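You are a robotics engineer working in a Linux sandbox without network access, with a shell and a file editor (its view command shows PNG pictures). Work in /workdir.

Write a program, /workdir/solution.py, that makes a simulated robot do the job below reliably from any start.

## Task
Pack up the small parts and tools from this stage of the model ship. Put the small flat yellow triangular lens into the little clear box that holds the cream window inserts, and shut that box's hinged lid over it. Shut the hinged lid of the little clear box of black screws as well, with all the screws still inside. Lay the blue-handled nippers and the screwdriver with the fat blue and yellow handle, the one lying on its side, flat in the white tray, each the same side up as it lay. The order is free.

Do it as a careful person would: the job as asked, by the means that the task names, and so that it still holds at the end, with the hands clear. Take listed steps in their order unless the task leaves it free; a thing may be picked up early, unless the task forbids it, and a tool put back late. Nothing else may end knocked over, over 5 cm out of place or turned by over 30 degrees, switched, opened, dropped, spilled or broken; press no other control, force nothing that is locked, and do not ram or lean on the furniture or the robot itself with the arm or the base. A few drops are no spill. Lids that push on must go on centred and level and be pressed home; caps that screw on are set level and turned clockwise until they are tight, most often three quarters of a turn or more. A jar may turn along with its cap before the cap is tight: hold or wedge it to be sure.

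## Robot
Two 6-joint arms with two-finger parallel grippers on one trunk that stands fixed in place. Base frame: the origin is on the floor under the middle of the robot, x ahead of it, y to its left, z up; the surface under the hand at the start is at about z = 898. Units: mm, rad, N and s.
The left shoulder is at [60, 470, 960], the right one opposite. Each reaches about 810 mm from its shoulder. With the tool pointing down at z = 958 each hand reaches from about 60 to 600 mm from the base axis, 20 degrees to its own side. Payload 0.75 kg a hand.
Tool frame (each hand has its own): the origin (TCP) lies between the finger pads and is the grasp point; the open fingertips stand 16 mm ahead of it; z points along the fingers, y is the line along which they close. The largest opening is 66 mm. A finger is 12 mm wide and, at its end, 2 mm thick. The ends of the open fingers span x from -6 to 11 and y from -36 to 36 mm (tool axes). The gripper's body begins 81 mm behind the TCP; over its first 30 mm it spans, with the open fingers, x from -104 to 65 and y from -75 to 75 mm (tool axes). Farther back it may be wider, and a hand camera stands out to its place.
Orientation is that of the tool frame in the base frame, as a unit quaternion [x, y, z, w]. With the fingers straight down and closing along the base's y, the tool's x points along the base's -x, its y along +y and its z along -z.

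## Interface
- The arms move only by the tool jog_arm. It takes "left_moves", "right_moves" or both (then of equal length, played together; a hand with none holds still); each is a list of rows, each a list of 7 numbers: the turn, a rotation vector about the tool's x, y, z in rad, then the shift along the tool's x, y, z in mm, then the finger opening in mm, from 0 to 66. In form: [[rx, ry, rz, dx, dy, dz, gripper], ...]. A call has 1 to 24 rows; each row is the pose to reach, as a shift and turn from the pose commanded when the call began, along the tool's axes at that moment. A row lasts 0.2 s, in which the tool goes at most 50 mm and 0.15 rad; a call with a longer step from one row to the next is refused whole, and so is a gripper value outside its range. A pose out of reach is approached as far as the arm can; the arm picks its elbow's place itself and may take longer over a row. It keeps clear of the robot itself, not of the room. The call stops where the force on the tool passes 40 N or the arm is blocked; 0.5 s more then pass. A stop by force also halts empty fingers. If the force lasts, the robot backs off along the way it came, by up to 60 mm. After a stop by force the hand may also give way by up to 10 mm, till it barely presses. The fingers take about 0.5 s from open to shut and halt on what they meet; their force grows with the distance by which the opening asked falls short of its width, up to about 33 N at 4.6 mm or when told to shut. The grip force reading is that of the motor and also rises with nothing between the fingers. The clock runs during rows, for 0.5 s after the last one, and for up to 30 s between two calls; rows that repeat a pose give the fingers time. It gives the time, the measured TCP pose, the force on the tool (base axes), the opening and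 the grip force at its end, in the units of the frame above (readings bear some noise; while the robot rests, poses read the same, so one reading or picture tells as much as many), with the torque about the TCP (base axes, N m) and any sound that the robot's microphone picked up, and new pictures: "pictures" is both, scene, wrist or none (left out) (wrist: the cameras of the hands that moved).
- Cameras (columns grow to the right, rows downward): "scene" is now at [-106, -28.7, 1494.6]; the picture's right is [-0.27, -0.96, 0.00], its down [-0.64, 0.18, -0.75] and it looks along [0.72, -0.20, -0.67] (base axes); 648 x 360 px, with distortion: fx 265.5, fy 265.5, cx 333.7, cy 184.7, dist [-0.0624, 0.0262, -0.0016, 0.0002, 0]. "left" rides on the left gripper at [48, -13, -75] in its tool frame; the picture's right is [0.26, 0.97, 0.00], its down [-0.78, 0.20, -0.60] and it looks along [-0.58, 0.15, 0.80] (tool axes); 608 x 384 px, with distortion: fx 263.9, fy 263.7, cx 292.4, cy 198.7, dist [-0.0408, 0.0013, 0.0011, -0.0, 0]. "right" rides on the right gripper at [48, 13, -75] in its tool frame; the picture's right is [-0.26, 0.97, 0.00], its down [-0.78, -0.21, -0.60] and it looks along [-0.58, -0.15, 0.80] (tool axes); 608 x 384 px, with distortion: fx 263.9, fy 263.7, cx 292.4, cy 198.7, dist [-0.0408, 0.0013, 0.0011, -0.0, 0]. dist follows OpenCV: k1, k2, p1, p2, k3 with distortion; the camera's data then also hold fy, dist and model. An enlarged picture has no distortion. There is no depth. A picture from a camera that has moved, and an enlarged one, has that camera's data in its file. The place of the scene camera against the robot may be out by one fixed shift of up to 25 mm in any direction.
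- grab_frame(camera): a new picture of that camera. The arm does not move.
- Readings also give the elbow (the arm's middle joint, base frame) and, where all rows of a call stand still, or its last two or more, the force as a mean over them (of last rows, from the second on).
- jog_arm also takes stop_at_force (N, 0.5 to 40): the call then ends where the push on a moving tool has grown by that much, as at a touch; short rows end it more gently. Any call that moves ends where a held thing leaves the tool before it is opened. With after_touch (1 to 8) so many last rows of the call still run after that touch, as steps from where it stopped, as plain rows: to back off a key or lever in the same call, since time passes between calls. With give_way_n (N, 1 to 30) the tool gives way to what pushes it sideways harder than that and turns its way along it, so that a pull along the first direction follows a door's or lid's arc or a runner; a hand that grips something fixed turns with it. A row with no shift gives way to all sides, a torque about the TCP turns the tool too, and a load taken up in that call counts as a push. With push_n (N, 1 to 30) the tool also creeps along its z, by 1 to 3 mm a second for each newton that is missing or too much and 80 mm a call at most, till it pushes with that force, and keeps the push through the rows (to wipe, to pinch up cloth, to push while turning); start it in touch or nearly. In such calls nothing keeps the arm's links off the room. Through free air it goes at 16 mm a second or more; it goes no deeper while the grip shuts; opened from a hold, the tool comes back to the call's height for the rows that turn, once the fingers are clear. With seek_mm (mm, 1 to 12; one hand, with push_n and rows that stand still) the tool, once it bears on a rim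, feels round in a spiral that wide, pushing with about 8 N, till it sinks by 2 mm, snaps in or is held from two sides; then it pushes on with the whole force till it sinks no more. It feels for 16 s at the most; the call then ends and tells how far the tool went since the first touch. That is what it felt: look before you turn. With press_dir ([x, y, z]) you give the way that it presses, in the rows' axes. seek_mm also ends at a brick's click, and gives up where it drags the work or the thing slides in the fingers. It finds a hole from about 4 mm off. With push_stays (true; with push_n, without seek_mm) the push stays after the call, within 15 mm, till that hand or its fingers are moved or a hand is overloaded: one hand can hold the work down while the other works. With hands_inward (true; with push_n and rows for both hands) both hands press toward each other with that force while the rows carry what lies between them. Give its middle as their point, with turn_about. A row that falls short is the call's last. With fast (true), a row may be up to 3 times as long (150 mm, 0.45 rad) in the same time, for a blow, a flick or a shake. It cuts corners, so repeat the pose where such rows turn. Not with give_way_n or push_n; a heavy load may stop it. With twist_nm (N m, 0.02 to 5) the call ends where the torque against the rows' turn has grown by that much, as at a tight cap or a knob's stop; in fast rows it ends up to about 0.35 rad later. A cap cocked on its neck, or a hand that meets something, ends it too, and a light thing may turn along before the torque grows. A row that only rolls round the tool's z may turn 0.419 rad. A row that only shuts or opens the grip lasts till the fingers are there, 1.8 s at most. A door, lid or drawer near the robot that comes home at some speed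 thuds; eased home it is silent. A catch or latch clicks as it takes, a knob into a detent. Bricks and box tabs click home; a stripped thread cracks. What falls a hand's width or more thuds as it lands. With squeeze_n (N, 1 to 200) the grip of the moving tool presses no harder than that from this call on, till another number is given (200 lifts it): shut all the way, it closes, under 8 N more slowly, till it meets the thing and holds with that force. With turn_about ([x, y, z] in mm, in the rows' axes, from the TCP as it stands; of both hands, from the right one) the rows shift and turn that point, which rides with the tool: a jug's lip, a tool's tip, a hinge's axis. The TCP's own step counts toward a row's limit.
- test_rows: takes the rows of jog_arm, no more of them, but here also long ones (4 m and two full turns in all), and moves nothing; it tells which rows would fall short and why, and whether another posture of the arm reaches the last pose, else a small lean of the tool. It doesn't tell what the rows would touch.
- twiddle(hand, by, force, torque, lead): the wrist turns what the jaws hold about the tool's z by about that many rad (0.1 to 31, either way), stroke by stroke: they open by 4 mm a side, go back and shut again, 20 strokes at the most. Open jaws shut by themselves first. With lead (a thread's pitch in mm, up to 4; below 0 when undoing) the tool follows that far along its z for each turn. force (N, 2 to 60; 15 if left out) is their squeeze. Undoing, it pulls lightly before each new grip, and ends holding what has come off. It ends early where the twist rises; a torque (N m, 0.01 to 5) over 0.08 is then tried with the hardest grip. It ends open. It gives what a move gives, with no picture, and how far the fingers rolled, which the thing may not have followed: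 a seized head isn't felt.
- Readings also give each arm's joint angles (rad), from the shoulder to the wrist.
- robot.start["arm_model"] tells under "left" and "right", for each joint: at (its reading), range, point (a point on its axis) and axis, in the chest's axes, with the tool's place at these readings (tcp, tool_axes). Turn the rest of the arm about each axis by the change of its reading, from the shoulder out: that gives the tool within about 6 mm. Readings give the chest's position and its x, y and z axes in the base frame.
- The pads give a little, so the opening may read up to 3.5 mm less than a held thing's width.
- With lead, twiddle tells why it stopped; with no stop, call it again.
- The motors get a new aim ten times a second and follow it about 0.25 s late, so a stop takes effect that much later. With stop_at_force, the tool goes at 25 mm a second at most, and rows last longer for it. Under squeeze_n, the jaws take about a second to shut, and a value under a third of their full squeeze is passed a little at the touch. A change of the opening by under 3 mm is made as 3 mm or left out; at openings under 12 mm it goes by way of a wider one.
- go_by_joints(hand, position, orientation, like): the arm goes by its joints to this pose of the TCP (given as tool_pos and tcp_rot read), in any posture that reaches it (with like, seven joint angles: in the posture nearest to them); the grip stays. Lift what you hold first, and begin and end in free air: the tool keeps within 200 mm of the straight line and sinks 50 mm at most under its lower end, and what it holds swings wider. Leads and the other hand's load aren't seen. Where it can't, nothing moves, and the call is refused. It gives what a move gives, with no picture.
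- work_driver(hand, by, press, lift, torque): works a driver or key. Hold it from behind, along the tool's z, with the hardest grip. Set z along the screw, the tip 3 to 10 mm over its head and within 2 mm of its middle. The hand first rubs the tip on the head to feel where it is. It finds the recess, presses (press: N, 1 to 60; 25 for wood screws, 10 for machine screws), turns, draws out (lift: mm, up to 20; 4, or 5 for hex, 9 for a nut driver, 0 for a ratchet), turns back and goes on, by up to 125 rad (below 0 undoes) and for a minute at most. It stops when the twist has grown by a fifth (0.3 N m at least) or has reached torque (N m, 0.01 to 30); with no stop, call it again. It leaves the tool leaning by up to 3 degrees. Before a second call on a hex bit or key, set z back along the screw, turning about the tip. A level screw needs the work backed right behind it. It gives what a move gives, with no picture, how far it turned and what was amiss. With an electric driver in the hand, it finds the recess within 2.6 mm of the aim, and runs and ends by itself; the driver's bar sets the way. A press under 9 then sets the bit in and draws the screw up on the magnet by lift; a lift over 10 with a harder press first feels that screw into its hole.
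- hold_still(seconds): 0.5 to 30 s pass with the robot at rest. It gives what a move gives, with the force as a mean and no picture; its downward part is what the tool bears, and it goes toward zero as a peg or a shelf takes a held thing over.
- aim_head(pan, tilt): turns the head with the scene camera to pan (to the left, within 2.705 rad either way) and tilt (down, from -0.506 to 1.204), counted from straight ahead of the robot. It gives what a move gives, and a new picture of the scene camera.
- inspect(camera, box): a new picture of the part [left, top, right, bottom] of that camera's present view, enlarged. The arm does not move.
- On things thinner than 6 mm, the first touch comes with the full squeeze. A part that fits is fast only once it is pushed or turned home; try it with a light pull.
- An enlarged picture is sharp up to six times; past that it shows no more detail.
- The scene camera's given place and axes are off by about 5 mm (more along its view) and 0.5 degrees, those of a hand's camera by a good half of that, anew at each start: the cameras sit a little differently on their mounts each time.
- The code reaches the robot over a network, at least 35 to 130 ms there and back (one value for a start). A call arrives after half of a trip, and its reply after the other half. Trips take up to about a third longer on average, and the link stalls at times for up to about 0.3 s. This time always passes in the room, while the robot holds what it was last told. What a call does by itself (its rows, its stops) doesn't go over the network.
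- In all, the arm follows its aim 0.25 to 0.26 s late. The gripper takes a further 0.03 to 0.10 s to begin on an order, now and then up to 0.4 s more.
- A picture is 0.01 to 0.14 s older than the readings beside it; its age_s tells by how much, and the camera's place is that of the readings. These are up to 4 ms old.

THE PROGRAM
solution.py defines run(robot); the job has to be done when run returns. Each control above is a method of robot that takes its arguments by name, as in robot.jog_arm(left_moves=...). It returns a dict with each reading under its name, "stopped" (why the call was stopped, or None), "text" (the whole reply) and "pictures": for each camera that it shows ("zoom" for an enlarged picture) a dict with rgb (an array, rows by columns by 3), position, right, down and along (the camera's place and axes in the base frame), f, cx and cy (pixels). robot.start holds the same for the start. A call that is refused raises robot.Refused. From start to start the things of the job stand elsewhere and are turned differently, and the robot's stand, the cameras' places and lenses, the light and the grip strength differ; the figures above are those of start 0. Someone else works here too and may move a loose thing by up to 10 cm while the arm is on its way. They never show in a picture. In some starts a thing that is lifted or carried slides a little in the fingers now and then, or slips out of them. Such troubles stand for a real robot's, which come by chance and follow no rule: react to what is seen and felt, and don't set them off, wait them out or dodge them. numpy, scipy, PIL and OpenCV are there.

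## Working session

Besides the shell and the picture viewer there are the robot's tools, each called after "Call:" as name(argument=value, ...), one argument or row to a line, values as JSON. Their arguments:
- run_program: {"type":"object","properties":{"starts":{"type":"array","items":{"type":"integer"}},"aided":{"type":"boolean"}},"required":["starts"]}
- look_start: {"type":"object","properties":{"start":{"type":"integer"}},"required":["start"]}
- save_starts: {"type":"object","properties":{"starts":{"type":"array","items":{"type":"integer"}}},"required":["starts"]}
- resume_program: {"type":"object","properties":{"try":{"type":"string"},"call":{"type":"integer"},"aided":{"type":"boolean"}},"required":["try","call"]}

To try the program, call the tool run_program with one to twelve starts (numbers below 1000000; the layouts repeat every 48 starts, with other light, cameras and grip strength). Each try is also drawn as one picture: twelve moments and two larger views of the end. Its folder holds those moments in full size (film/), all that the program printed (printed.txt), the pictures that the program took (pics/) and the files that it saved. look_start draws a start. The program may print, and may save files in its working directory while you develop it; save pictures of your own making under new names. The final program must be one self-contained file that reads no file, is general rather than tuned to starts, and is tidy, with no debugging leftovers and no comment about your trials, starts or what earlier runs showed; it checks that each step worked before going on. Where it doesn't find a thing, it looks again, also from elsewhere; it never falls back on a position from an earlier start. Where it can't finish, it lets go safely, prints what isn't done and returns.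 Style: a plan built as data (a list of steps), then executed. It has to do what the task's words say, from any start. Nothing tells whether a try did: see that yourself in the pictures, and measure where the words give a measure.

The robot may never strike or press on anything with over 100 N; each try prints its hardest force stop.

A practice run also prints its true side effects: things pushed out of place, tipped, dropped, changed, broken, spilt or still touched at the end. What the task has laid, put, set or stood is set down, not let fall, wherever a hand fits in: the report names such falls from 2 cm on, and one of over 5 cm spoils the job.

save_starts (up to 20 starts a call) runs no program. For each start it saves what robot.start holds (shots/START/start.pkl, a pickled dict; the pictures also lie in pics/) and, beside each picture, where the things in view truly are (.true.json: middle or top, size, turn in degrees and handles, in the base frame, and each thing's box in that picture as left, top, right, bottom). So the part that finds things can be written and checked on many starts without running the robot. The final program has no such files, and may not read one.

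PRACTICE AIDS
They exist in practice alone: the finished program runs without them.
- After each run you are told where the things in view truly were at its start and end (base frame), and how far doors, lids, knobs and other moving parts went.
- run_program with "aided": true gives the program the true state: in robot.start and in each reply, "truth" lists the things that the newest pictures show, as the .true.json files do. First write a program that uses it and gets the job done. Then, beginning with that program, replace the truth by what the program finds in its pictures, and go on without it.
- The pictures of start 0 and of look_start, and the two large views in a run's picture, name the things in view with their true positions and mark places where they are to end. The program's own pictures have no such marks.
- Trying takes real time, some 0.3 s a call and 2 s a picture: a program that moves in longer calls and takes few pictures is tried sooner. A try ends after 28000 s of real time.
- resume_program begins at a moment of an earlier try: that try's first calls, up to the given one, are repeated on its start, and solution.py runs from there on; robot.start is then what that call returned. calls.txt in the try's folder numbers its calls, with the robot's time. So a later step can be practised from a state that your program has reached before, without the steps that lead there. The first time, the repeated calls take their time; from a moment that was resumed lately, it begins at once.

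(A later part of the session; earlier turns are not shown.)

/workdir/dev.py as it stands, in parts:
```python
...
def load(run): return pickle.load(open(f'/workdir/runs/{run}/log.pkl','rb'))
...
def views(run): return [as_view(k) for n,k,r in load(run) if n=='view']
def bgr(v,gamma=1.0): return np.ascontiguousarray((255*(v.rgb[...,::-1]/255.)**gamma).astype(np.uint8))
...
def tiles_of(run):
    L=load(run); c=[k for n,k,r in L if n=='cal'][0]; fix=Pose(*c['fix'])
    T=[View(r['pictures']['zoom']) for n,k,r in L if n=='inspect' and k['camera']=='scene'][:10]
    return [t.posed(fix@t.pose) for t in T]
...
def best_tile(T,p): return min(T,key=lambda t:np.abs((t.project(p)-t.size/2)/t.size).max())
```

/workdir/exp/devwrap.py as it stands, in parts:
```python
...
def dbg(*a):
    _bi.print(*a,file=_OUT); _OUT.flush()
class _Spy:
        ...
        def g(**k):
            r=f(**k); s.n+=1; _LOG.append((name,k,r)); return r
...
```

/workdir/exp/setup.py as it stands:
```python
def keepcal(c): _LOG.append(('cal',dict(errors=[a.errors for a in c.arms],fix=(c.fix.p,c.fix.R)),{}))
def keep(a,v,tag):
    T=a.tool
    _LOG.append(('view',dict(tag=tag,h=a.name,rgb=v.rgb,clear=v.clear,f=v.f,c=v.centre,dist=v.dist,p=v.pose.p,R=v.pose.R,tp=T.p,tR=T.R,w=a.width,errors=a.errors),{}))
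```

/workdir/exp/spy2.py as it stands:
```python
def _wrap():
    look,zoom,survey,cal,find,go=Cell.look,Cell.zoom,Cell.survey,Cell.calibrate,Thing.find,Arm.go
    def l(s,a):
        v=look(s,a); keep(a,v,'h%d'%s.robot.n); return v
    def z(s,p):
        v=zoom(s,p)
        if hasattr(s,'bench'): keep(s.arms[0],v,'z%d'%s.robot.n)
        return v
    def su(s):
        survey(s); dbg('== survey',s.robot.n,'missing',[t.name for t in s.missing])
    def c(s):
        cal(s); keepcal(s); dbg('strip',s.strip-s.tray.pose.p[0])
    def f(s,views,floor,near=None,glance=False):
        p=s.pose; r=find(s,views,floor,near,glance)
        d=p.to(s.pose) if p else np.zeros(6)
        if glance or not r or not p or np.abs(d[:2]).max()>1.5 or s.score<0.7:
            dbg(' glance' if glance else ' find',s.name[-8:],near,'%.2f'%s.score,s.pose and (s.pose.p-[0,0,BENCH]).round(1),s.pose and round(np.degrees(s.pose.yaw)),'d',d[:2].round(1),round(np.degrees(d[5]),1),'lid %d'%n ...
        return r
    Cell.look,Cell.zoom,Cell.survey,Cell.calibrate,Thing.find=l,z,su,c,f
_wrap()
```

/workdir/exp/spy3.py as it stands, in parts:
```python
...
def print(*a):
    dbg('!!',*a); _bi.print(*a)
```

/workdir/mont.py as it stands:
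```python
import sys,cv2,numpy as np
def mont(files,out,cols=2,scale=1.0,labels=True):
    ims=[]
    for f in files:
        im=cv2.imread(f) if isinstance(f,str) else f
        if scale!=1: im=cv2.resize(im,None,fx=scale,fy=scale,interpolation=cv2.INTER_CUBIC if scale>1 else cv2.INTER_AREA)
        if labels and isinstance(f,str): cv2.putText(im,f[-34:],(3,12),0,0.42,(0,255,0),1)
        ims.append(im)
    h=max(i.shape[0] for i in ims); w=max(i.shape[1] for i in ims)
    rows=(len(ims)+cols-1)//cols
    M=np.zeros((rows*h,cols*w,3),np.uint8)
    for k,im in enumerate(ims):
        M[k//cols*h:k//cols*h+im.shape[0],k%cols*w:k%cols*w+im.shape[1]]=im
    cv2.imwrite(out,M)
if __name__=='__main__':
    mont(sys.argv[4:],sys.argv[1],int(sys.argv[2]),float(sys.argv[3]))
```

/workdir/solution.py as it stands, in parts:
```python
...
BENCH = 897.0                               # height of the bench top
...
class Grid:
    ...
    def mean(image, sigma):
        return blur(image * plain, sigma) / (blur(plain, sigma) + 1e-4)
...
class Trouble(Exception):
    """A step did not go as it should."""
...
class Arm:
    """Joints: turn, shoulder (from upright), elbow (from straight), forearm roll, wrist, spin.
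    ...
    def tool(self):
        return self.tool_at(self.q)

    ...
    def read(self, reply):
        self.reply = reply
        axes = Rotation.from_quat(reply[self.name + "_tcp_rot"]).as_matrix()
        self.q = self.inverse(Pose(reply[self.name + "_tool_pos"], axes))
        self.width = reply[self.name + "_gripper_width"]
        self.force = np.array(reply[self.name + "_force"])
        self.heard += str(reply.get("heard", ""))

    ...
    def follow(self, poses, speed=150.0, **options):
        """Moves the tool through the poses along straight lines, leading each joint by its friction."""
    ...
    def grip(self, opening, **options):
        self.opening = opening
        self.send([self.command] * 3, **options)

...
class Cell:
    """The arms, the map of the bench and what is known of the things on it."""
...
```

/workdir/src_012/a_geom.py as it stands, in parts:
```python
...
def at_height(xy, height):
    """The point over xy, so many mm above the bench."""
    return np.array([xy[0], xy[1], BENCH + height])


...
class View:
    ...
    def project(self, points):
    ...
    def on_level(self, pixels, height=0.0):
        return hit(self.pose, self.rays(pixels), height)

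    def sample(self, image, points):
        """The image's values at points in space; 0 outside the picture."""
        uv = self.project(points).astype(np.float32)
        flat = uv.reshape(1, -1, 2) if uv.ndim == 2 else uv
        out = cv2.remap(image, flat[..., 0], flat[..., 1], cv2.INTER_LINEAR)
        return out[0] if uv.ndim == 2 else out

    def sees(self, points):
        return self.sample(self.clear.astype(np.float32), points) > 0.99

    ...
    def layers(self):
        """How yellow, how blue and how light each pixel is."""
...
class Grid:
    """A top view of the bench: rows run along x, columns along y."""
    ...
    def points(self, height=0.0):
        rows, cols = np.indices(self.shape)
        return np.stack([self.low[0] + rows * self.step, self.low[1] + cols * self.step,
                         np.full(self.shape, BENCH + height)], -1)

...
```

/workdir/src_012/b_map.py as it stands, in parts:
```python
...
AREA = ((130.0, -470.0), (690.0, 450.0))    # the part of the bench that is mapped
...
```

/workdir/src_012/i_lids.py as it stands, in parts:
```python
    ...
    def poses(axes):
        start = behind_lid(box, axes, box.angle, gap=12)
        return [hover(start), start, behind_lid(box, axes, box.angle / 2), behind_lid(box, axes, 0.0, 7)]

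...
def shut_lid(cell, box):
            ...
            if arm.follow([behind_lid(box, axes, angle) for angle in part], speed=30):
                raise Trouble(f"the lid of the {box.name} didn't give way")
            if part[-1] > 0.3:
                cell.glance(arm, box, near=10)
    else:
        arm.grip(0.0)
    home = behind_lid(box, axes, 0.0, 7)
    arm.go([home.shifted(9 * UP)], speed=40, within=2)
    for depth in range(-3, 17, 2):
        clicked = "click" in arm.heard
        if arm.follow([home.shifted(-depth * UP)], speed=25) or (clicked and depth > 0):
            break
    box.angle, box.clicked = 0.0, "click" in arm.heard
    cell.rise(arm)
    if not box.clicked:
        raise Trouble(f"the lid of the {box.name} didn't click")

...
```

```bash
cd /workdir && cat dev.py rep.py; ls runs/ | tail -30; ls runs/013_start29 runs/013_start29/film; cat runs/013_start29/out.txt | cut -c1-200 | head -80
```

```text
import glob,pickle,sys,time,json,os
for f in sorted(glob.glob('/workdir/src/*.py')): exec(compile(open(f).read(),f,'exec'))
from mont import mont
np.set_printoptions(precision=2,suppress=True,linewidth=190)
def load(run): return pickle.load(open(f'/workdir/runs/{run}/log.pkl','rb'))
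def tool_of(r,h): return Pose(r[h+'_tool_pos'],Rotation.from_quat(r[h+'_tcp_rot']).as_matrix())
def as_view(k):
    v=View(dict(rgb=k['rgb'],position=k['p'],right=k['R'][:,0],down=k['R'][:,1],along=k['R'][:,2],f=k['f'][0],fy=k['f'][1],cx=k['c'][0],cy=k['c'][1],dist=k['dist']))
    v.clear=k.get('clear',v.clear); v.tool=Pose(k['tp'],k['tR']); v.w=k['w']; v.tag=k['tag']; v.h=k['h']; v.errors=k.get('errors'); return v
def views(run): return [as_view(k) for n,k,r in load(run) if n=='view']
def bgr(v,gamma=1.0): return np.ascontiguousarray((255*(v.rgb[...,::-1]/255.)**gamma).astype(np.uint8))
def draw(im,v,pts,col=(0,255,0),closed=True,sc=1):
    uv=(v.project(pts)+.5)*sc-.5
    cv2.polylines(im,[np.round(uv*16).astype(np.int32)],closed,col,1,cv2.LINE_AA,4)
def dots(im,v,pts,col=(0,0,255),sc=1,r=1.5):
    for u in (v.project(pts).reshape(-1,2)+.5)*sc-.5: cv2.circle(im,tuple(np.round(u*16).astype(int)),int(r*16),col,-1,cv2.LINE_AA,4)
def tiles_of(run):
    L=load(run); c=[k for n,k,r in L if n=='cal'][0]; fix=Pose(*c['fix'])
    T=[View(r['pictures']['zoom']) for n,k,r in L if n=='inspect' and k['camera']=='scene'][:10]
    return [t.posed(fix@t.pose) for t in T]
def ortho(v,P,half,z,step=0.2,gamma=0.8,tick=10):
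    xs=np.arange(-half[0],half[0],step); ys=np.arange(half[1],-half[1],-step)
    X,Y=np.meshgrid(xs,ys); im=v.sample(bgr(v,gamma),P(np.stack([X,Y,np.full_like(X,z)],-1)))
    for x in range(-int(half[0]//tick)*tick,int(half[0]),tick):
        for y in range(-int(half[1]//tick)*tick,int(half[1]),tick):
            cv2.drawMarker(im,(int(round((x+half[0])/step)),int(round((half[1]-y)/step))),(0,0,255) if x==0 or y==0 else (0,255,0),cv2.MARKER_CROSS,5)
    return im
def best_tile(T,p): return min(T,key=lambda t:np.abs((t.project(p)-t.size/2)/t.size).max())
import sys,glob,re
for run in sorted(glob.glob(f'runs/{sys.argv[1]}_start*'),key=lambda r:int(r.split('start')[1])):
    print('####',run[5:])
    for l in open(run+'/out.txt').read().splitlines():
        k=l.split()[0] if l.split() else ''
        if k=='strip' or l.startswith('== survey') and l.endswith('[]') or k=='plan' or k=='push' or k=='lid' and len(sys.argv)<3: continue
        if k in('glance','find'):
            m=re.search(r' (\d\.\d\d) .* d \[(.*?)\]',l)
            if m and float(m[1])>0.68 and max(abs(float(x)) for x in m[2].split())<5: continue
        if k=='held':
            m=re.search(r' (\d\.\d\d) .* d \[(.*?)\].*droop (\d+)',l)
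            if float(m[1])>0.75 and max(abs(float(x)) for x in m[2].split())<2.5 and int(m[3])<11: continue
        if k=='touch' and max(abs(float(x)) for x in l[l.index('[')+1:-1].split())<1.6: continue
        if k=='release': l=' rel '+l.split('low')[1]
        print(l[:150].replace(' roll 0','').replace('take ','T'),end='\n' if k not in('take','release') else ' ; ')
    print()
006_start0
006_start1
006_start12
006_start3
007_start1
008_start1
008_start3
009_start0
010_start0
010_start1
011_start0
011_start1
012_start0
012_start1
012_start20
012_start3
012_start33
012_start8
013_start11
013_start14
013_start15
013_start2
013_start21
013_start22
013_start25
013_start28
013_start29
013_start4
013_start5
013_start7
runs/013_start29:
calls.txt
film
film.png
log.pkl
out.txt
pics
printed.txt
solution.py

runs/013_start29/film:
00_0s.png
01_17s.png
02_43s.png
03_66s.png
04_88s.png
05_115s.png
06_154s.png
07_198s.png
08_254s.png
09_306s.png
10_379s.png
11_443s.png
 find tray None 0.88 [ 426.4 -264.4    0. ] 0 d [0. 0.] 0.0 
 find  inserts None 0.94 [485.8  34.3   0. ] -116 d [0. 0.] 0.0 lid 105
 find f screws None 0.92 [ 387.4 -114.3    0. ] -90 d [0. 0.] 0.0 lid 105
 find low lens None 0.98 [245.3 109.1   0. ] 55 d [0. 0.] 0.0 
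 find nippers None 0.93 [ 531.9 -133.1    0. ] 107 d [0. 0.] 0.0 
 find ewdriver None 0.91 [ 318.4 -173.4    0. ] -17 d [0. 0.] 0.0 
strip [-196.82   82.53]
== survey 75 missing []
push 75 box of screws right lean 10
 glance f screws 20 0.90 [ 387.3 -114.3    0. ] -90 d [-0.2 -0. ] -0.2 lid 105
 glance f screws 10 0.86 [ 386.1 -114.3    0. ] -90 d [-1.2 -0. ] 0.1 lid 105
 glance f screws 10 0.90 [ 386.2 -114.4    0. ] -90 d [ 0.  -0.1] 0.0 lid 105
 lid [(945, 2, ''), (946, 0, ''), (941, 9, ''), (940, 8, ''), (940, 11, ''), (940, 13, ''), (937, 13, 'click'), (937, 16, '')]
== survey 103 missing []
 plan yellow lens 43 8.0s
take 103 yellow lens left lean 0 roll 0 flip 0 [-2.  3.  1.]
 glance low lens 20 0.99 [245.  108.5   0. ] -174 d [-0.3 -0.6] 130.8 
 glance low lens 20 0.00 [245.  108.5   0. ] -174 d [0. 0.] 0.0 
!! put the lens in the box of inserts: the yellow lens isn't where it was
 find low lens 25 0.00 [245.  108.5   0. ] -174 d [0. 0.] 0.0 
 find low lens None 0.99 [239.9  33.1   0. ] 59 d [ -5.2 -75.4] -127.0 
== survey 130 missing []
 plan yellow lens 43 14.8s
take 130 yellow lens left lean 0 roll 0 flip 0 [-2.  3.  1.]
 glance low lens 20 0.99 [239.6  32.7   0. ] 59 d [-0.3 -0.4] 0.1 
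 glance low lens 20 0.98 [239.6  32.5   0. ] -170 d [ 0.  -0.2] 130.6 
 touch [ 0.7 -0.1  0.2]
 held 146 0.94 w 16.0 d [0.3 0.1 0. ] [0.  1.9 0. ] droop 2
!! put the lens in the box of inserts: the left hand was held up: stopped in row 8 (left hand): the held thing left the tool; the commanded pose is now the measured one
 find low lens 25 0.00 [239.6  32.5   0. ] -170 d [0. 0.] 0.0 
 find low lens None 0.58 [675.1  98.7   0. ] -54 d [435.5  66.2] 116.1 
== survey 163 missing []
 plan yellow lens inf 0.0s
 plan yellow lens inf 0.0s
!! put the lens in the box of inserts: no hand can take the yellow lens to the box of window inserts
 find low lens 25 0.58 [675.1  98.8   0. ] -54 d [-0.   0.2] 0.2 
 find low lens None 0.53 [675.1  98.8   0. ] -54 d [0. 0.] 0.0 
== survey 176 missing ['yellow lens']
 find low lens None 0.24 [675.1  98.8   0. ] -54 d [0. 0.] 0.0 
 find low lens None 0.81 [695.3  70.8   0. ] -1 d [ 20.2 -28. ] 52.7 
 plan yellow lens inf 0.0s
 plan yellow lens inf 0.0s
!! put the lens in the box of inserts: no hand can take the yellow lens to the box of window inserts
 find low lens 25 0.54 [695.3  70.8   0. ] -1 d [0. 0.] 0.0 
 find low lens None 0.56 [675.6  97.5   0. ] -61 d [-19.7  26.7] -60.0 
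== survey 199 missing []
 plan yellow lens inf 0.0s
 plan yellow lens inf 0.0s
!! put the lens in the box of inserts: no hand can take the yellow lens to the box of window inserts
 find low lens 25 0.57 [673.6 100.6   0. ] -53 d [-2.   3.1] 8.5 
 find low lens None 0.53 [673.6 100.6   0. ] -53 d [0. 0.] 0.0 
== survey 212 missing ['yellow lens']
 plan nippers 38 0.4s
take 212 nippers right lean 35 roll 0 flip 0 [ 38. -20.   4.]
 glance nippers 20 0.90 [ 528.8 -130.7    0. ] 107 d [-3.   2.2] -0.6 
 glance nippers 20 0.87 [ 529.6 -130.6    0. ] 108 d [0.8 0.2] 0.7 
 touch [3.1 0.3 2.6]
 held 237 0.90 w 6.2 d [-1.  -0.   0.6] [0.  2.2 0.8] droop 2
 held 242 0.95 w 6.2 d [-1.2 -0.1  0.7] [0.4 1.3 0.2] droop 1
 glance tray 20 0.98 [ 426.1 -264.2    0. ] 0 d [0.  0.4] 0.0 
 held 245 0.95 w 6.2 d [-1.2 -0.1  0.8] [0.5 1.4 0.2] droop 1
 glance tray 20 0.98 [ 426.1 -264.3    0. ] 0 d [-0.  -0.1] 0.1 
release 250 [ 383.2 -263.     3.9] low 3.7
 find low lens 25 0.58 [674.9  99.    0. ] -54 d [ 1.3 -1.6] -1.3 
 find low lens None 0.57 [674.  100.2   0. ] -55 d [-0.9  1.2] -0.6 
== survey 268 missing []
 plan screwdriver 3 0.1s
take 268 screwdriver right lean 0 roll 0 flip 3 [-28.   0.  12.]
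 glance ewdriver 20 0.92 [ 318.  -173.2    0. ] -17 d [-0.4  0.3] -0.0 
 glance ewdriver 20 0.91 [ 317.9 -173.2    0. ] -17 d [-0.1  0. ] 0.1 
 held 283 0.95 w 22.8 d [-0.2  0.1  0. ] [0.  0.6 0.3] droop 1
 held 287 0.94 w 22.8 d [-0.1  0.1  0.1] [0.  0.6 0.1] droop 1
 glance tray 20 0.97 [ 425.8 -264.6    0. ] 0 d [-0. -0.] -0.1 
 glance nippers 20 0.97 [ 382.6 -262.8    3.5] 0 d [-0.7  0.2] 0.0 
 held 290 0.94 w 22.8 d [-0.2  0.1  0.1] [0.  0.7 0.1] droop 1
 glance tray 20 0.98 [ 425.9 -264.6    0. ] 0 d [0.  0.1] -0.0 
 glance nippers 20 0.98 [ 382.6 -262.6    3.5] -1 d [-0.   0.2] -0.1 
release 292 [ 431.9 -265.7    3.4] low 3.5
 find low lens 25 0.57 [673.7 100.4   0. ] -53 d [-0.3  0.2] 1.2 
 find low lens None 0.49 [673.7 100.4   0. ] -53 d [0. 0.] 0.0 
```

```bash
cd /workdir; sed -n 120,175p runs/013_start29/calls.txt | cut -c1-220
```

```text
120 217.8 s inspect
121 217.9 s inspect
122 218.0 s inspect
123 218.1 s inspect
124 218.1 s inspect
125 218.2 s inspect
126 218.3 s inspect
127 218.3 s inspect
128 218.4 s inspect
129 218.5 s inspect
130 220.5 s inspect
131 240.1 s jog_arm
132 241.1 s jog_arm
133 241.9 s jog_arm
134 242.6 s jog_arm
135 245.2 s jog_arm
136 246.0 s jog_arm
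137 246.8 s jog_arm
138 248.6 s jog_arm
139 249.4 s jog_arm
140 250.2 s jog_arm
141 251.0 s jog_arm
142 252.7 s jog_arm
143 254.1 s jog_arm
144 255.5 s jog_arm
145 256.3 s jog_arm
146 257.0 s jog_arm
147 260.9 s jog_arm
148 262.3 s jog_arm
149 266.9 s jog_arm
150 267.0 s inspect
151 267.1 s inspect
152 269.4 s inspect
153 269.6 s inspect
154 269.7 s inspect
155 269.7 s inspect
156 269.8 s inspect
157 269.9 s inspect
158 269.9 s inspect
159 270.0 s inspect
160 270.1 s inspect
161 270.2 s inspect
162 270.2 s inspect
163 272.1 s inspect
164 277.5 s inspect
165 277.7 s inspect
166 279.7 s inspect
167 279.8 s inspect
168 279.9 s inspect
169 279.9 s inspect
170 280.0 s inspect
171 280.1 s inspect
172 280.1 s inspect
173 280.2 s inspect
174 280.3 s inspect
175 280.4 s inspect
```

```bash
cd /workdir && python3 - <<'E'
from dev import *
L=load('013_start29')
n=0
for name,k,r in L:
    if name in('view','held','cal','start'): continue
    n+=1
    if 141<=n<=149:
        print(n,name,r['left_tool_pos'],r['left_gripper_width'],r['left_grip_force'],r['stopped'],r.get('heard'),len(k.get('left_moves',[])), r['left_force'])
        if n==147: print(r['text'][:900])
V=views('013_start29')
print([v.tag for v in V])
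E
cat runs/013_start29/printed.txt | tail -30; cat mont.py
```

```text
141 jog_arm [242.5, 33.6, 912.0] 29.3 0.4 None None 1 [-7.8, 19.5, 0.5]
142 jog_arm [242.0, 33.1, 911.6] 16.0 14.9 None None 3 [-2.9, 8.3, 2.1]
143 jog_arm [242.1, 32.8, 911.6] 16.0 15.7 None None 4 [-2.6, 10.4, 1.5]
144 jog_arm [241.9, 34.1, 943.6] 16.0 15.6 None None 4 [-1.6, 1.9, -9.2]
145 jog_arm [242.0, 34.0, 944.1] 16.0 15.3 None None 1 [-0.3, -1.5, -1.9]
146 jog_arm [242.0, 33.9, 944.3] 16.0 15.5 None None 1 [-1.6, 2.8, -4.7]
147 jog_arm [302.3, 36.4, 943.1] 0.0 14.3 stopped in row 8 (left hand): the held thing left the tool; the commanded pose is now the measured one thud 20 [-0.2, 0.9, 0.5]
time_s: 260.9
left_tool_pos: [302.3, 36.4, 943.1]
left_tcp_rot: [0.762, 0.647, -0.008, 0.034]
left_force: [-0.2, 0.9, 0.5]
left_wrist_torque: [-0.32, -0.19, 0.02]
left_gripper_width: 0.0
left_grip_force: 14.3
left_joint angles: [1.061, 0.469, 0.0, 1.299, 0.002, 1.306, -0.674]
left_elbow: [152.1, 305.2, 1201.1]
right_tool_pos: [212.7, -425.9, 1116.5]
right_tcp_rot: [0.022, 1.0, 0.011, 0.012]
right_force: [1.0, 0.4, 0.6]
right_wrist_torque: [0.01, -0.02, -0.02]
right_gripper_width: 0.0
right_grip_force: 19.7
right_joint angles: [0.264, -0.654, 0.0, 1.95, 0.016, 1.819, 0.309]
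right_elbow: [-71.0, -505.0, 1234.0]
left joints allow a turn about the tool's z of: [2.269, -3.665]
chest position: [0.1, 0.1, 960.0]
chest axes: [[1.0, 0.0, 0.0], [0.0, 1.0, 0.0], [0.0, 0.0, 1.0]]
head pan, tilt: [0.0, 0.848]
heard: thud
stopped in row 8 (left hand): the held thing left the tool; the commanded pose i
148 jog_arm [304.7, 44.5, 1004.5] 0.0 13.9 None None 4 [-2.3, 1.1, -9.8]
149 jog_arm [210.3, 442.3, 1110.5] 0.0 14.3 None None 20 [1.5, -1.1, -9.7]
['z72', 'z73', 'z74', 'z75', 'h78', 'h83', 'h86', 'h89', 'z100', 'z101', 'z102', 'z103', 'h107', 'h112', 'z117', 'z118', 'z119', 'z120', 'z121', 'z122', 'z123', 'z124', 'z125', 'z126', 'z127', 'z128', 'z129', 'z130', 'h134', 'h137', 'h146', 'z150', 'z151', 'z152', 'z153', 'z154', 'z155', 'z156', 'z157', 'z158', 'z159', 'z160', 'z161', 'z162', 'z163', 'z164', 'z165', 'z166', 'z167', 'z168', 'z169', 'z170', 'z171', 'z172', 'z173', 'z174', 'z175', 'z176', 'h180', 'h185', 'z187', 'z188', 'z189', 'z190', 'z191', 'z192', 'z193', 'z194', 'z195', 'z196', 'z197', 'z198', 'z199', 'z200', 'z201', 'z202', 'z203', 'z204', 'z205', 'z206', 'z207', 'z208', 'z209', 'z210', 'z211', 'z212', 'h216', 'h219', 'h237', 'h242', 'h245', 'z256', 'z257', 'z258', 'z259', 'z260', 'z261', 'z262', 'z263', 'z264', 'z265', 'z266', 'z267', 'z268', 'h272', 'h276', 'h283', 'h287', 'h290', 'z297', 'z298', 'z299', 'z300', 'z301', 'z302', 'z303', 'z304', 'z305', 'z306', 'z307', 'z308']
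put the lens in the box of inserts: the yellow lens isn't where it was
put the lens in the box of inserts: the left hand was held up: stopped in row 8 (left hand): the held thing left the tool; the commanded pose is now the measured one
put the lens in the box of inserts: no hand can take the yellow lens to the box of window inserts
put the lens in the box of inserts: no hand can take the yellow lens to the box of window inserts
put the lens in the box of inserts: no hand can take the yellow lens to the box of window inserts
not done: put the lens in the box of inserts
not done: shut the box of inserts
import sys,cv2,numpy as np
def mont(files,out,cols=2,scale=1.0,labels=True):
    ims=[]
    for f in files:
        im=cv2.imread(f) if isinstance(f,str) else f
        if scale!=1: im=cv2.resize(im,None,fx=scale,fy=scale,interpolation=cv2.INTER_CUBIC if scale>1 else cv2.INTER_AREA)
        if labels and isinstance(f,str): cv2.putText(im,f[-34:],(3,12),0,0.42,(0,255,0),1)
        ims.append(im)
    h=max(i.shape[0] for i in ims); w=max(i.shape[1] for i in ims)
    rows=(len(ims)+cols-1)//cols
    M=np.zeros((rows*h,cols*w,3),np.uint8)
    for k,im in enumerate(ims):
        M[k//cols*h:k//cols*h+im.shape[0],k%cols*w:k%cols*w+im.shape[1]]=im
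    cv2.imwrite(out,M)
if __name__=='__main__':
    mont(sys.argv[4:],sys.argv[1],int(sys.argv[2]),float(sys.argv[3]))
```

View /workdir/runs/013_start29/film.png

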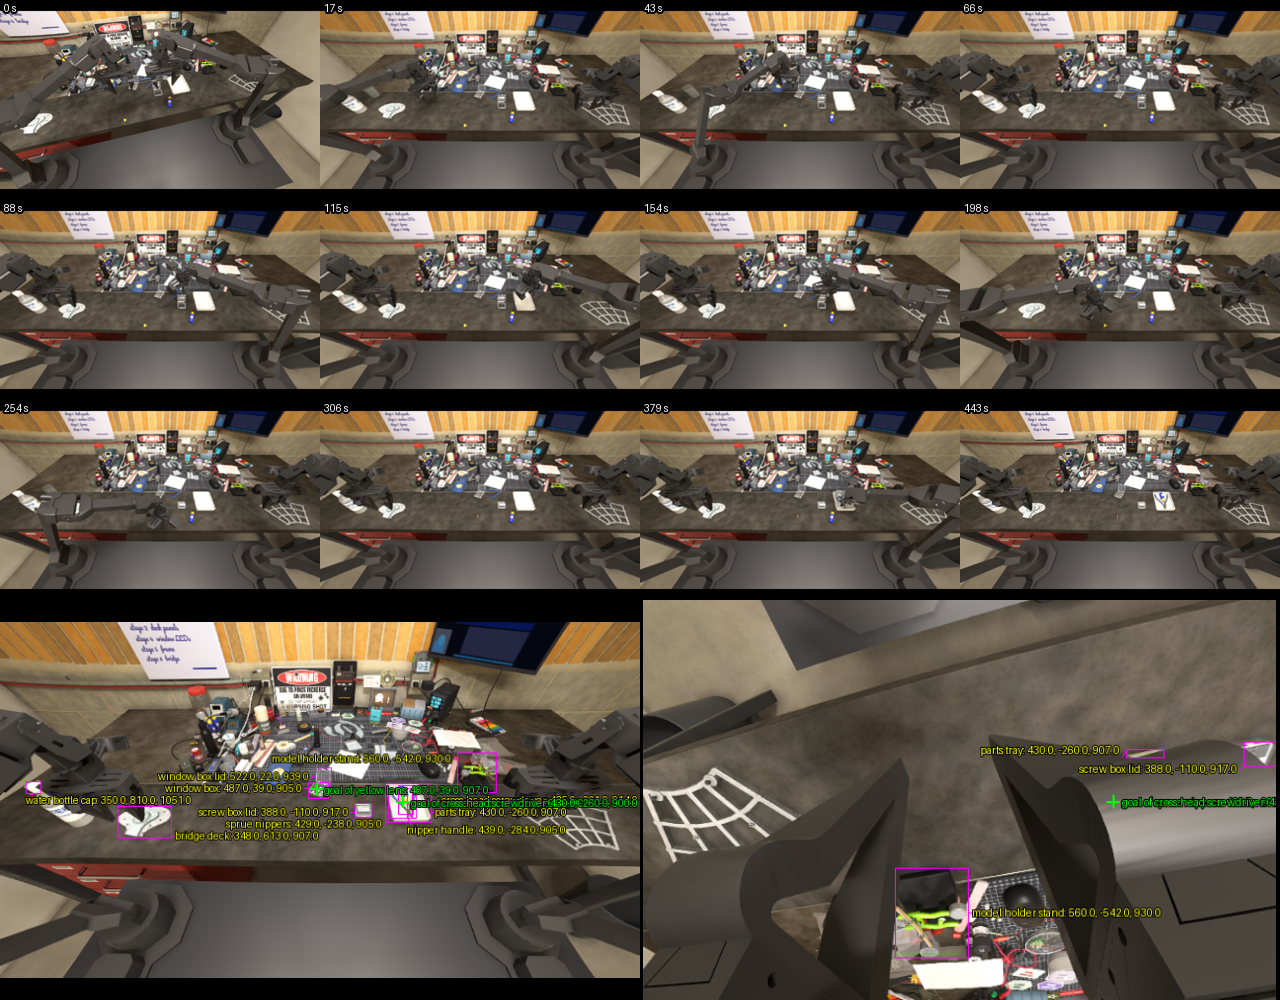

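```bash
cd /workdir && python3 - <<'E'
from dev import *
V={v.tag:v for v in views('013_start29')}
p=at_height((290,35),0)
ims=[]
for t in ['z161','z162','z163','z157','z158']:
    v=V[t]; u=v.project(p); print(t,u,v.size)
T=[V['z%d'%k] for k in range(154,164)]
v=best_tile(T,p); im=bgr(v); print(v.tag,v.project(p))
y=v.layers['yellow']; m=(y>0.3).astype(np.uint8)
n,lab,st,ce=cv2.connectedComponentsWithStats(m)
for i in range(1,n): print(st[i],v.on_level([ce[i]]).round(1), y[lab==i].max())
cv2.imwrite('v/a.png',im)
E
```

```text
z161 [264.14 133.46] [648 359]
z162 [-155.2  136.1] [648 359]
z163 [-44.48 233.08] [648 359]
z157 [444.27 330.79] [648 359]
z158 [ 83.27 331.22] [648 359]
z161 [264.14 133.46]
[613  53  35  37 785] [[ 334.1 -178.5  897. ]] 1.8124359
[252  92  11  42 312] [[304.6  39.8 897. ]] 1.3285352
```

View /workdir/v/a.png

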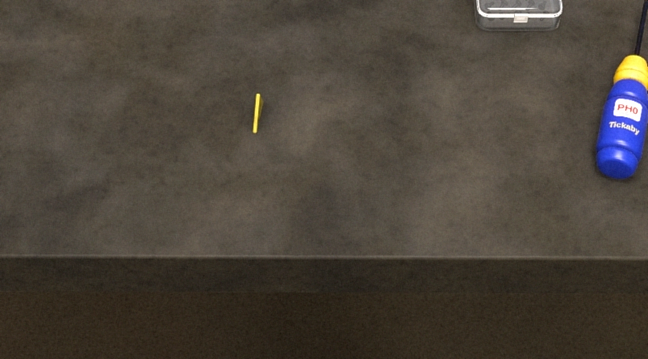

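```bash
cd /workdir
python3 - <<'E'
from dev import *
ims=[]
for run in ['013_start28','013_start29']:
    T=tiles_of(run); g=Grid(*AREA,1.0)
    tot=np.zeros(g.shape+(3,),np.float32); c=np.zeros(g.shape,np.float32)
    for t in T:
        s=t.sees(g.points()); tot+=t.sample(t.rgb.astype(np.float32),g.points())*s[...,None]; c+=s
    im=(tot/np.maximum(c,1)[...,None])[::-1,::-1,::-1].astype(np.uint8).copy()
    for x in range(200,700,100): cv2.putText(im,str(x),(0,int(690-x)),0,.4,(0,255,0)); cv2.line(im,(0,690-x),(30,690-x),(0,255,0))
    for y in range(-400,450,100): cv2.putText(im,str(y),(450-y,555),0,.4,(0,255,0))
    ims.append(im)
mont(ims,'v/a.png',1)
E
cat summ.py | head -30; python3 summ.py | cut -c1-170 | head -40
```

```text
import json,sys,glob,pickle
names=set()
for s in range(48):
    T={}
    try:
        for c in('scene','left','right'):
            for x in json.load(open(f'shots/{s}/pics/000_{c}.true.json'))['things']:
                if 'top' in x: continue
                T[x['name']]=x; names.add(x['name'])
    except FileNotFoundError: continue
    d=pickle.load(open(f'shots/{s}/start.pkl','rb'))
    def f(n):
        x=T.get(n)
        return '%4d %4d %4d'%(x['centre'][0],x['centre'][1],x['yaw']) if x and 'yaw' in x else '      -       '
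    print('%2d'%s,'L',f('yellow lens'),'| W',f('window box'),'| N',f('sprue nippers'),'| S',f('screw box'),'| D',f('cross-head screwdriver'),'| T',f('parts tray'),'| f',d['pictures']['scene']['f'],d['pictures']['left']['f'],d['pictures']['right']['f'],d['pictures']['left']['rgb'].shape[:2],d['pictures']['scene']['rgb'].shape[:2])
print(names)
 0 L  396  116   36 | W  477   83  158 | N  560 -130  -90 | S  440 -110  -90 | D  371 -170  -17 | T  480 -260    0 | f 265.5 263.9 263.9 (384, 608) (360, 648)
 1 L  381   66   81 | W  364  -34  -90 | N  478  -36 -111 | S       -        | D  321 -170  -17 | T       -        | f 310.4 263.9 263.9 (384, 608) (360, 648)
 2 L  316   84  163 | W  420  208   41 | N  510  -30  -90 | S       -        | D  321  -70  -17 | T       -        | f 276.6 263.9 263.9 (384, 608) (360, 648)
 3 L  475   -8  131 | W  372   25 -137 | N  560  -80  -90 | S       -        | D  371 -120  -17 | T       -        | f 236.2 263.9 263.9 (384, 608) (360, 648)
 4 L  356   53  -56 | W  381  213  -75 | N  479   98   70 | S       -        | D  321  -70  -17 | T       -        | f 317.7 263.9 263.9 (384, 608) (360, 648)
 5 L  317  225    2 | W  408  174   26 | N  497   -5 -110 | S       -        | D  321  -70  -17 | T       -        | f 228.0 263.9 263.9 (384, 608) (360, 648)
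 6 L  434  180 -161 | W  329  242   99 | N  510  -30  -90 | S       -        | D  321  -70  -17 | T       -        | f 229.7 263.9 263.9 (384, 608) (360, 648)
 7 L       -        | W  452  150  -42 | N  560 -130  -90 | S  440 -110  -90 | D  371 -170  -17 | T  480 -260    0 | f 249.7 263.9 263.9 (384, 608) (360, 648)
 8 L  406   73   10 | W  506  202  -32 | N  465   74   77 | S  440  -60  -90 | D  371 -120  -17 | T       -        | f 267.6 263.9 263.9 (384, 608) (360, 648)
 9 L  293   61   10 | W  397   78  -23 | N  510  -30  -90 | S       -        | D  321  -70  -17 | T       -        | f 316.1 263.9 263.9 (384, 608) (360, 648)
10 L  361   32  148 | W  478   84   23 | N  560  -80  -90 | S  440  -60  -90 | D  371 -120  -17 | T       -        | f 277.6 263.9 263.9 (384, 608) (360, 648)
11 L  303  162   23 | W  442  -14   28 | N  532   27   82 | S  440 -110  -90 | D  371 -170  -17 | T  480 -260    0 | f 317.2 263.9 263.9 (384, 608) (360, 648)
12 L  375  178   78 | W  265   97 -150 | N  510  -80  -90 | S       -        | D  321 -120  -17 | T       -        | f 319.7 263.9 263.9 (384, 608) (360, 648)
13 L  263   87   57 | W  363  226  142 | N  510  -30  -90 | S  390  -10  -90 | D  321  -70  -17 | T       -        | f 229.9 263.9 263.9 (384, 608) (360, 648)
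14 L  258   75   76 | W  446   39  -98 | N  478  -37    2 | S  390 -110  -90 | D  321 -170  -17 | T  430 -260    0 | f 288.1 263.9 263.9 (384, 608) (360, 648)
15 L  232  155  -40 | W  428  136    0 | N  482   -9  -94 | S  390  -10  -90 | D  321  -70  -17 | T       -        | f 267.2 263.9 263.9 (384, 608) (360, 648)
16 L  256  111  174 | W  318  122  -88 | N  510  -30  -90 | S       -        | D  321  -70  -17 | T       -        | f 291.2 263.9 263.9 (384, 608) (360, 648)
17 L  453   48  141 | W  343  117   18 | N  497  -94  -98 | S       -        | D  321 -170  -17 | T       -        | f 254.0 263.9 263.9 (384, 608) (360, 648)
18 L  429  130   -4 | W  419   33  -55 | N  518  -59   88 | S       -        | D  371 -120  -17 | T       -        | f 310.9 263.9 263.9 (384, 608) (360, 648)
19 L  340   66  -59 | W  450  103   36 | N  480  -79  110 | S  390 -110  -90 | D  321 -170  -17 | T  430 -260    0 | f 277.4 263.9 263.9 (384, 608) (360, 648)
20 L  515  177   48 | W  377  145  -79 | N  537   48  -75 | S       -        | D  371  -20  -17 | T       -        | f 320.8 263.9 263.9 (384, 608) (360, 648)
21 L  305  107  -95 | W  370  153 -116 | N  544   38   91 | S       -        | D  371  -70  -17 | T       -        | f 315.6 263.9 263.9 (384, 608) (360, 648)
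22 L  494   10  -98 | W  372  153  -68 | N  560  -80  -90 | S  440  -60  -90 | D  371 -120  -17 | T       -        | f 276.4 263.9 263.9 (384, 608) (360, 648)
23 L  271  200   76 | W  353  189 -123 | N  510  -30  -90 | S       -        | D  321  -70  -17 | T       -        | f 236.1 263.9 263.9 (384, 608) (360, 648)
24 L  333  -18   34 | W  445  193 -179 | N  544  -59  -68 | S  440  -60  -90 | D  371 -120  -17 | T       -        | f 283.8 263.9 263.9 (384, 608) (360, 648)
25 L       -        | W  460   45   19 | N  610 -130  -90 | S  490 -110  -90 | D  421 -170  -17 | T  530 -260    0 | f 243.4 263.9 263.9 (384, 608) (360, 648)
26 L  394  255   42 | W  334  219  163 | N  510  -30  -90 | S       -        | D  321  -70  -17 | T       -        | f 247.4 263.9 263.9 (384, 608) (360, 648)
27 L  310   67  160 | W  381  182  151 | N  549  -63   91 | S       -        | D  371 -120  -17 | T       -        | f 305.5 263.9 263.9 (384, 608) (360, 648)
28 L  398  251  -95 | W  350  136  112 | N  494    6  115 | S  390  -10  -90 | D  321  -70  -17 | T       -        | f 304.3 263.9 263.9 (384, 608) (360, 648)
29 L  244  115   55 | W  487   39 -116 | N  499  -91  107 | S  390 -110  -90 | D  321 -170  -17 | T  430 -260    0 | f 232.4 263.9 263.9 (384, 608) (360, 648)
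30 L  307   42   27 | W  499  115  -59 | N  502   -6   91 | S  440 -110  -90 | D  371 -170  -17 | T  480 -260    0 | f 272.3 263.9 263.9 (384, 608) (360, 648)
31 L  319   53   84 | W  311  -74  143 | N  486  -99   60 | S       -        | D  321 -170  -17 | T  430 -260    0 | f 248.7 263.9 263.9 (384, 608) (360, 648)
32 L  371  -19   55 | W  478  154   38 | N  560  -80  -90 | S  440  -60  -90 | D  371 -120  -17 | T  480 -210    0 | f 258.0 263.9 263.9 (384, 608) (360, 648)
33 L  341    4 -126 | W  381  115    4 | N  457   93   90 | S       -        | D  371 -120  -17 | T       -        | f 236.8 263.9 263.9 (384, 608) (360, 648)
34 L  324   50 -137 | W  339  176    6 | N  494    6   84 | S       -        | D  321  -70  -17 | T       -        | f 230.3 263.9 263.9 (384, 608) (360, 648)
35 L  249   35  -87 | W  433   84 -170 | N  480  -75  -87 | S  390 -110  -90 | D  321 -170  -17 | T       -        | f 299.8 263.9 263.9 (384, 608) (360, 648)
{'window box', 'rinsing glass', 'sprue nippers', 'yellow lens', 'phone', 'window box lid', 'nipper handle', 'cross-head screwdriver', 'water bottle', 'small screw', 'twee
```

View /workdir/v/a.png

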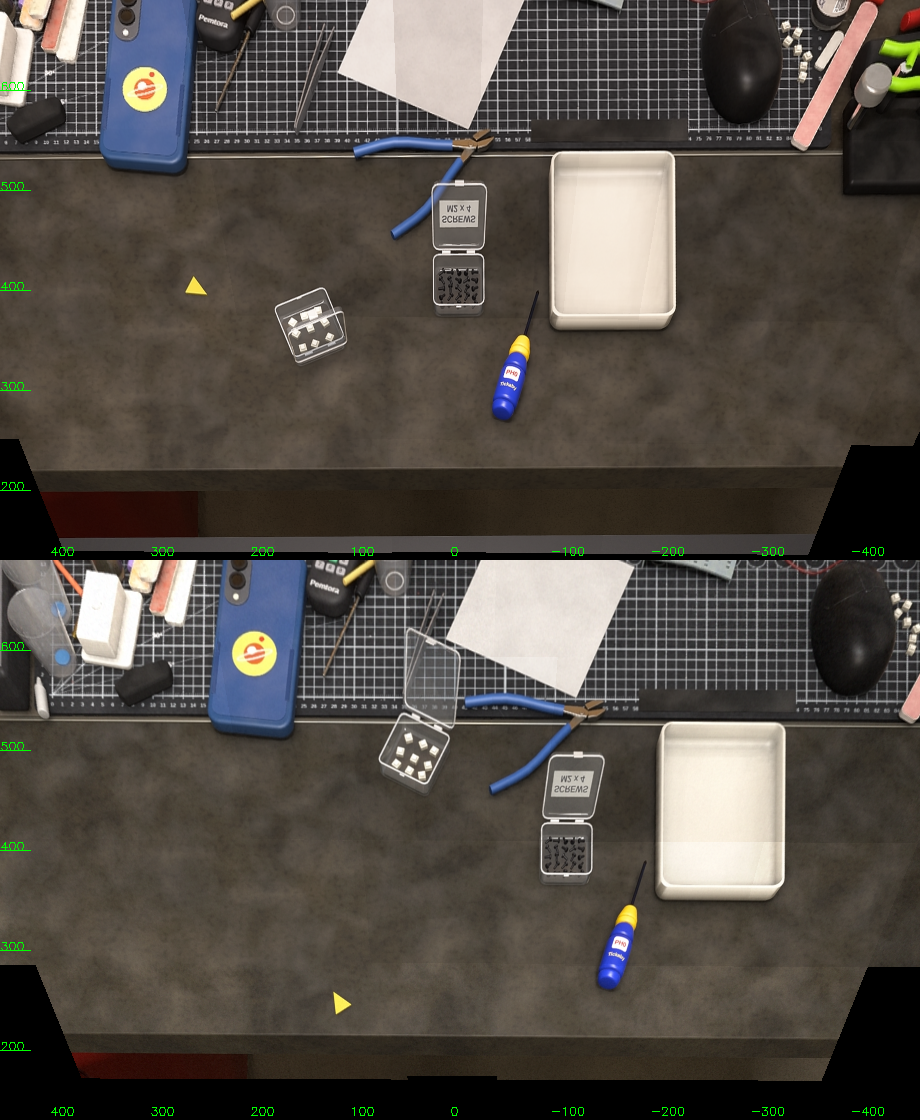

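```bash
cd /workdir && rm -rf src_013 && cp -r src src_013 && python3 - <<'E'
import re
def sub(f,a,b,n=1):
    s=open(f).read(); assert s.count(a)>=1,(f,a); open(f,'w').write(s.replace(a,b))
sub('src/i_lids.py','for depth in range(-3, 17, 2):','for depth in range(-3, 30, 2):')
E
cat > exp/drop.py <<'E'
def _wrap4():
    go,cal=Arm.go,Cell.calibrate
    st=dict(cell=None,done=collections.Counter())
    def c(s):
        st['cell']=s; cal(s); st['rng']=np.random.default_rng(int(abs(s.tray.pose.p[0])*1000))
    def g(s,poses,speed=150.,within=None):
        l=st['cell'].load
        if l and within==4 and st['done'][l.thing.name]<DROPS.get(l.thing.name,0):
            st['done'][l.thing.name]+=1
            k=int(st['rng'].integers(0,len(poses)))
            if k: s.follow(poses[:k],speed)
            s.opening=s.width+8; s.follow(poses[k:k+2],speed); p=s.tool(l.skin).mean(0); s.grip(0.)
            dbg('DROP',st['cell'].robot.n,l.thing.name,k,len(poses),(p-[0,0,BENCH]).round(),s.reply.get('heard'))
            raise Trouble('DROP')
        return go(s,poses,speed,within)
    Arm.go,Cell.calibrate=g,c
_wrap4()
E
cat > build_drop.sh <<'E'
cd /workdir; (cat src/*.py exp/setup.py exp/spy2.py exp/spy3.py; echo "DROPS=$1"; cat exp/drop.py exp/devwrap.py) > solution.py; python3 -c "import solution" && rm -f out.txt
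E
sh build_drop.sh "{'yellow lens':2,'nippers':2,'screwdriver':3}"
```

```text
(no output)
```

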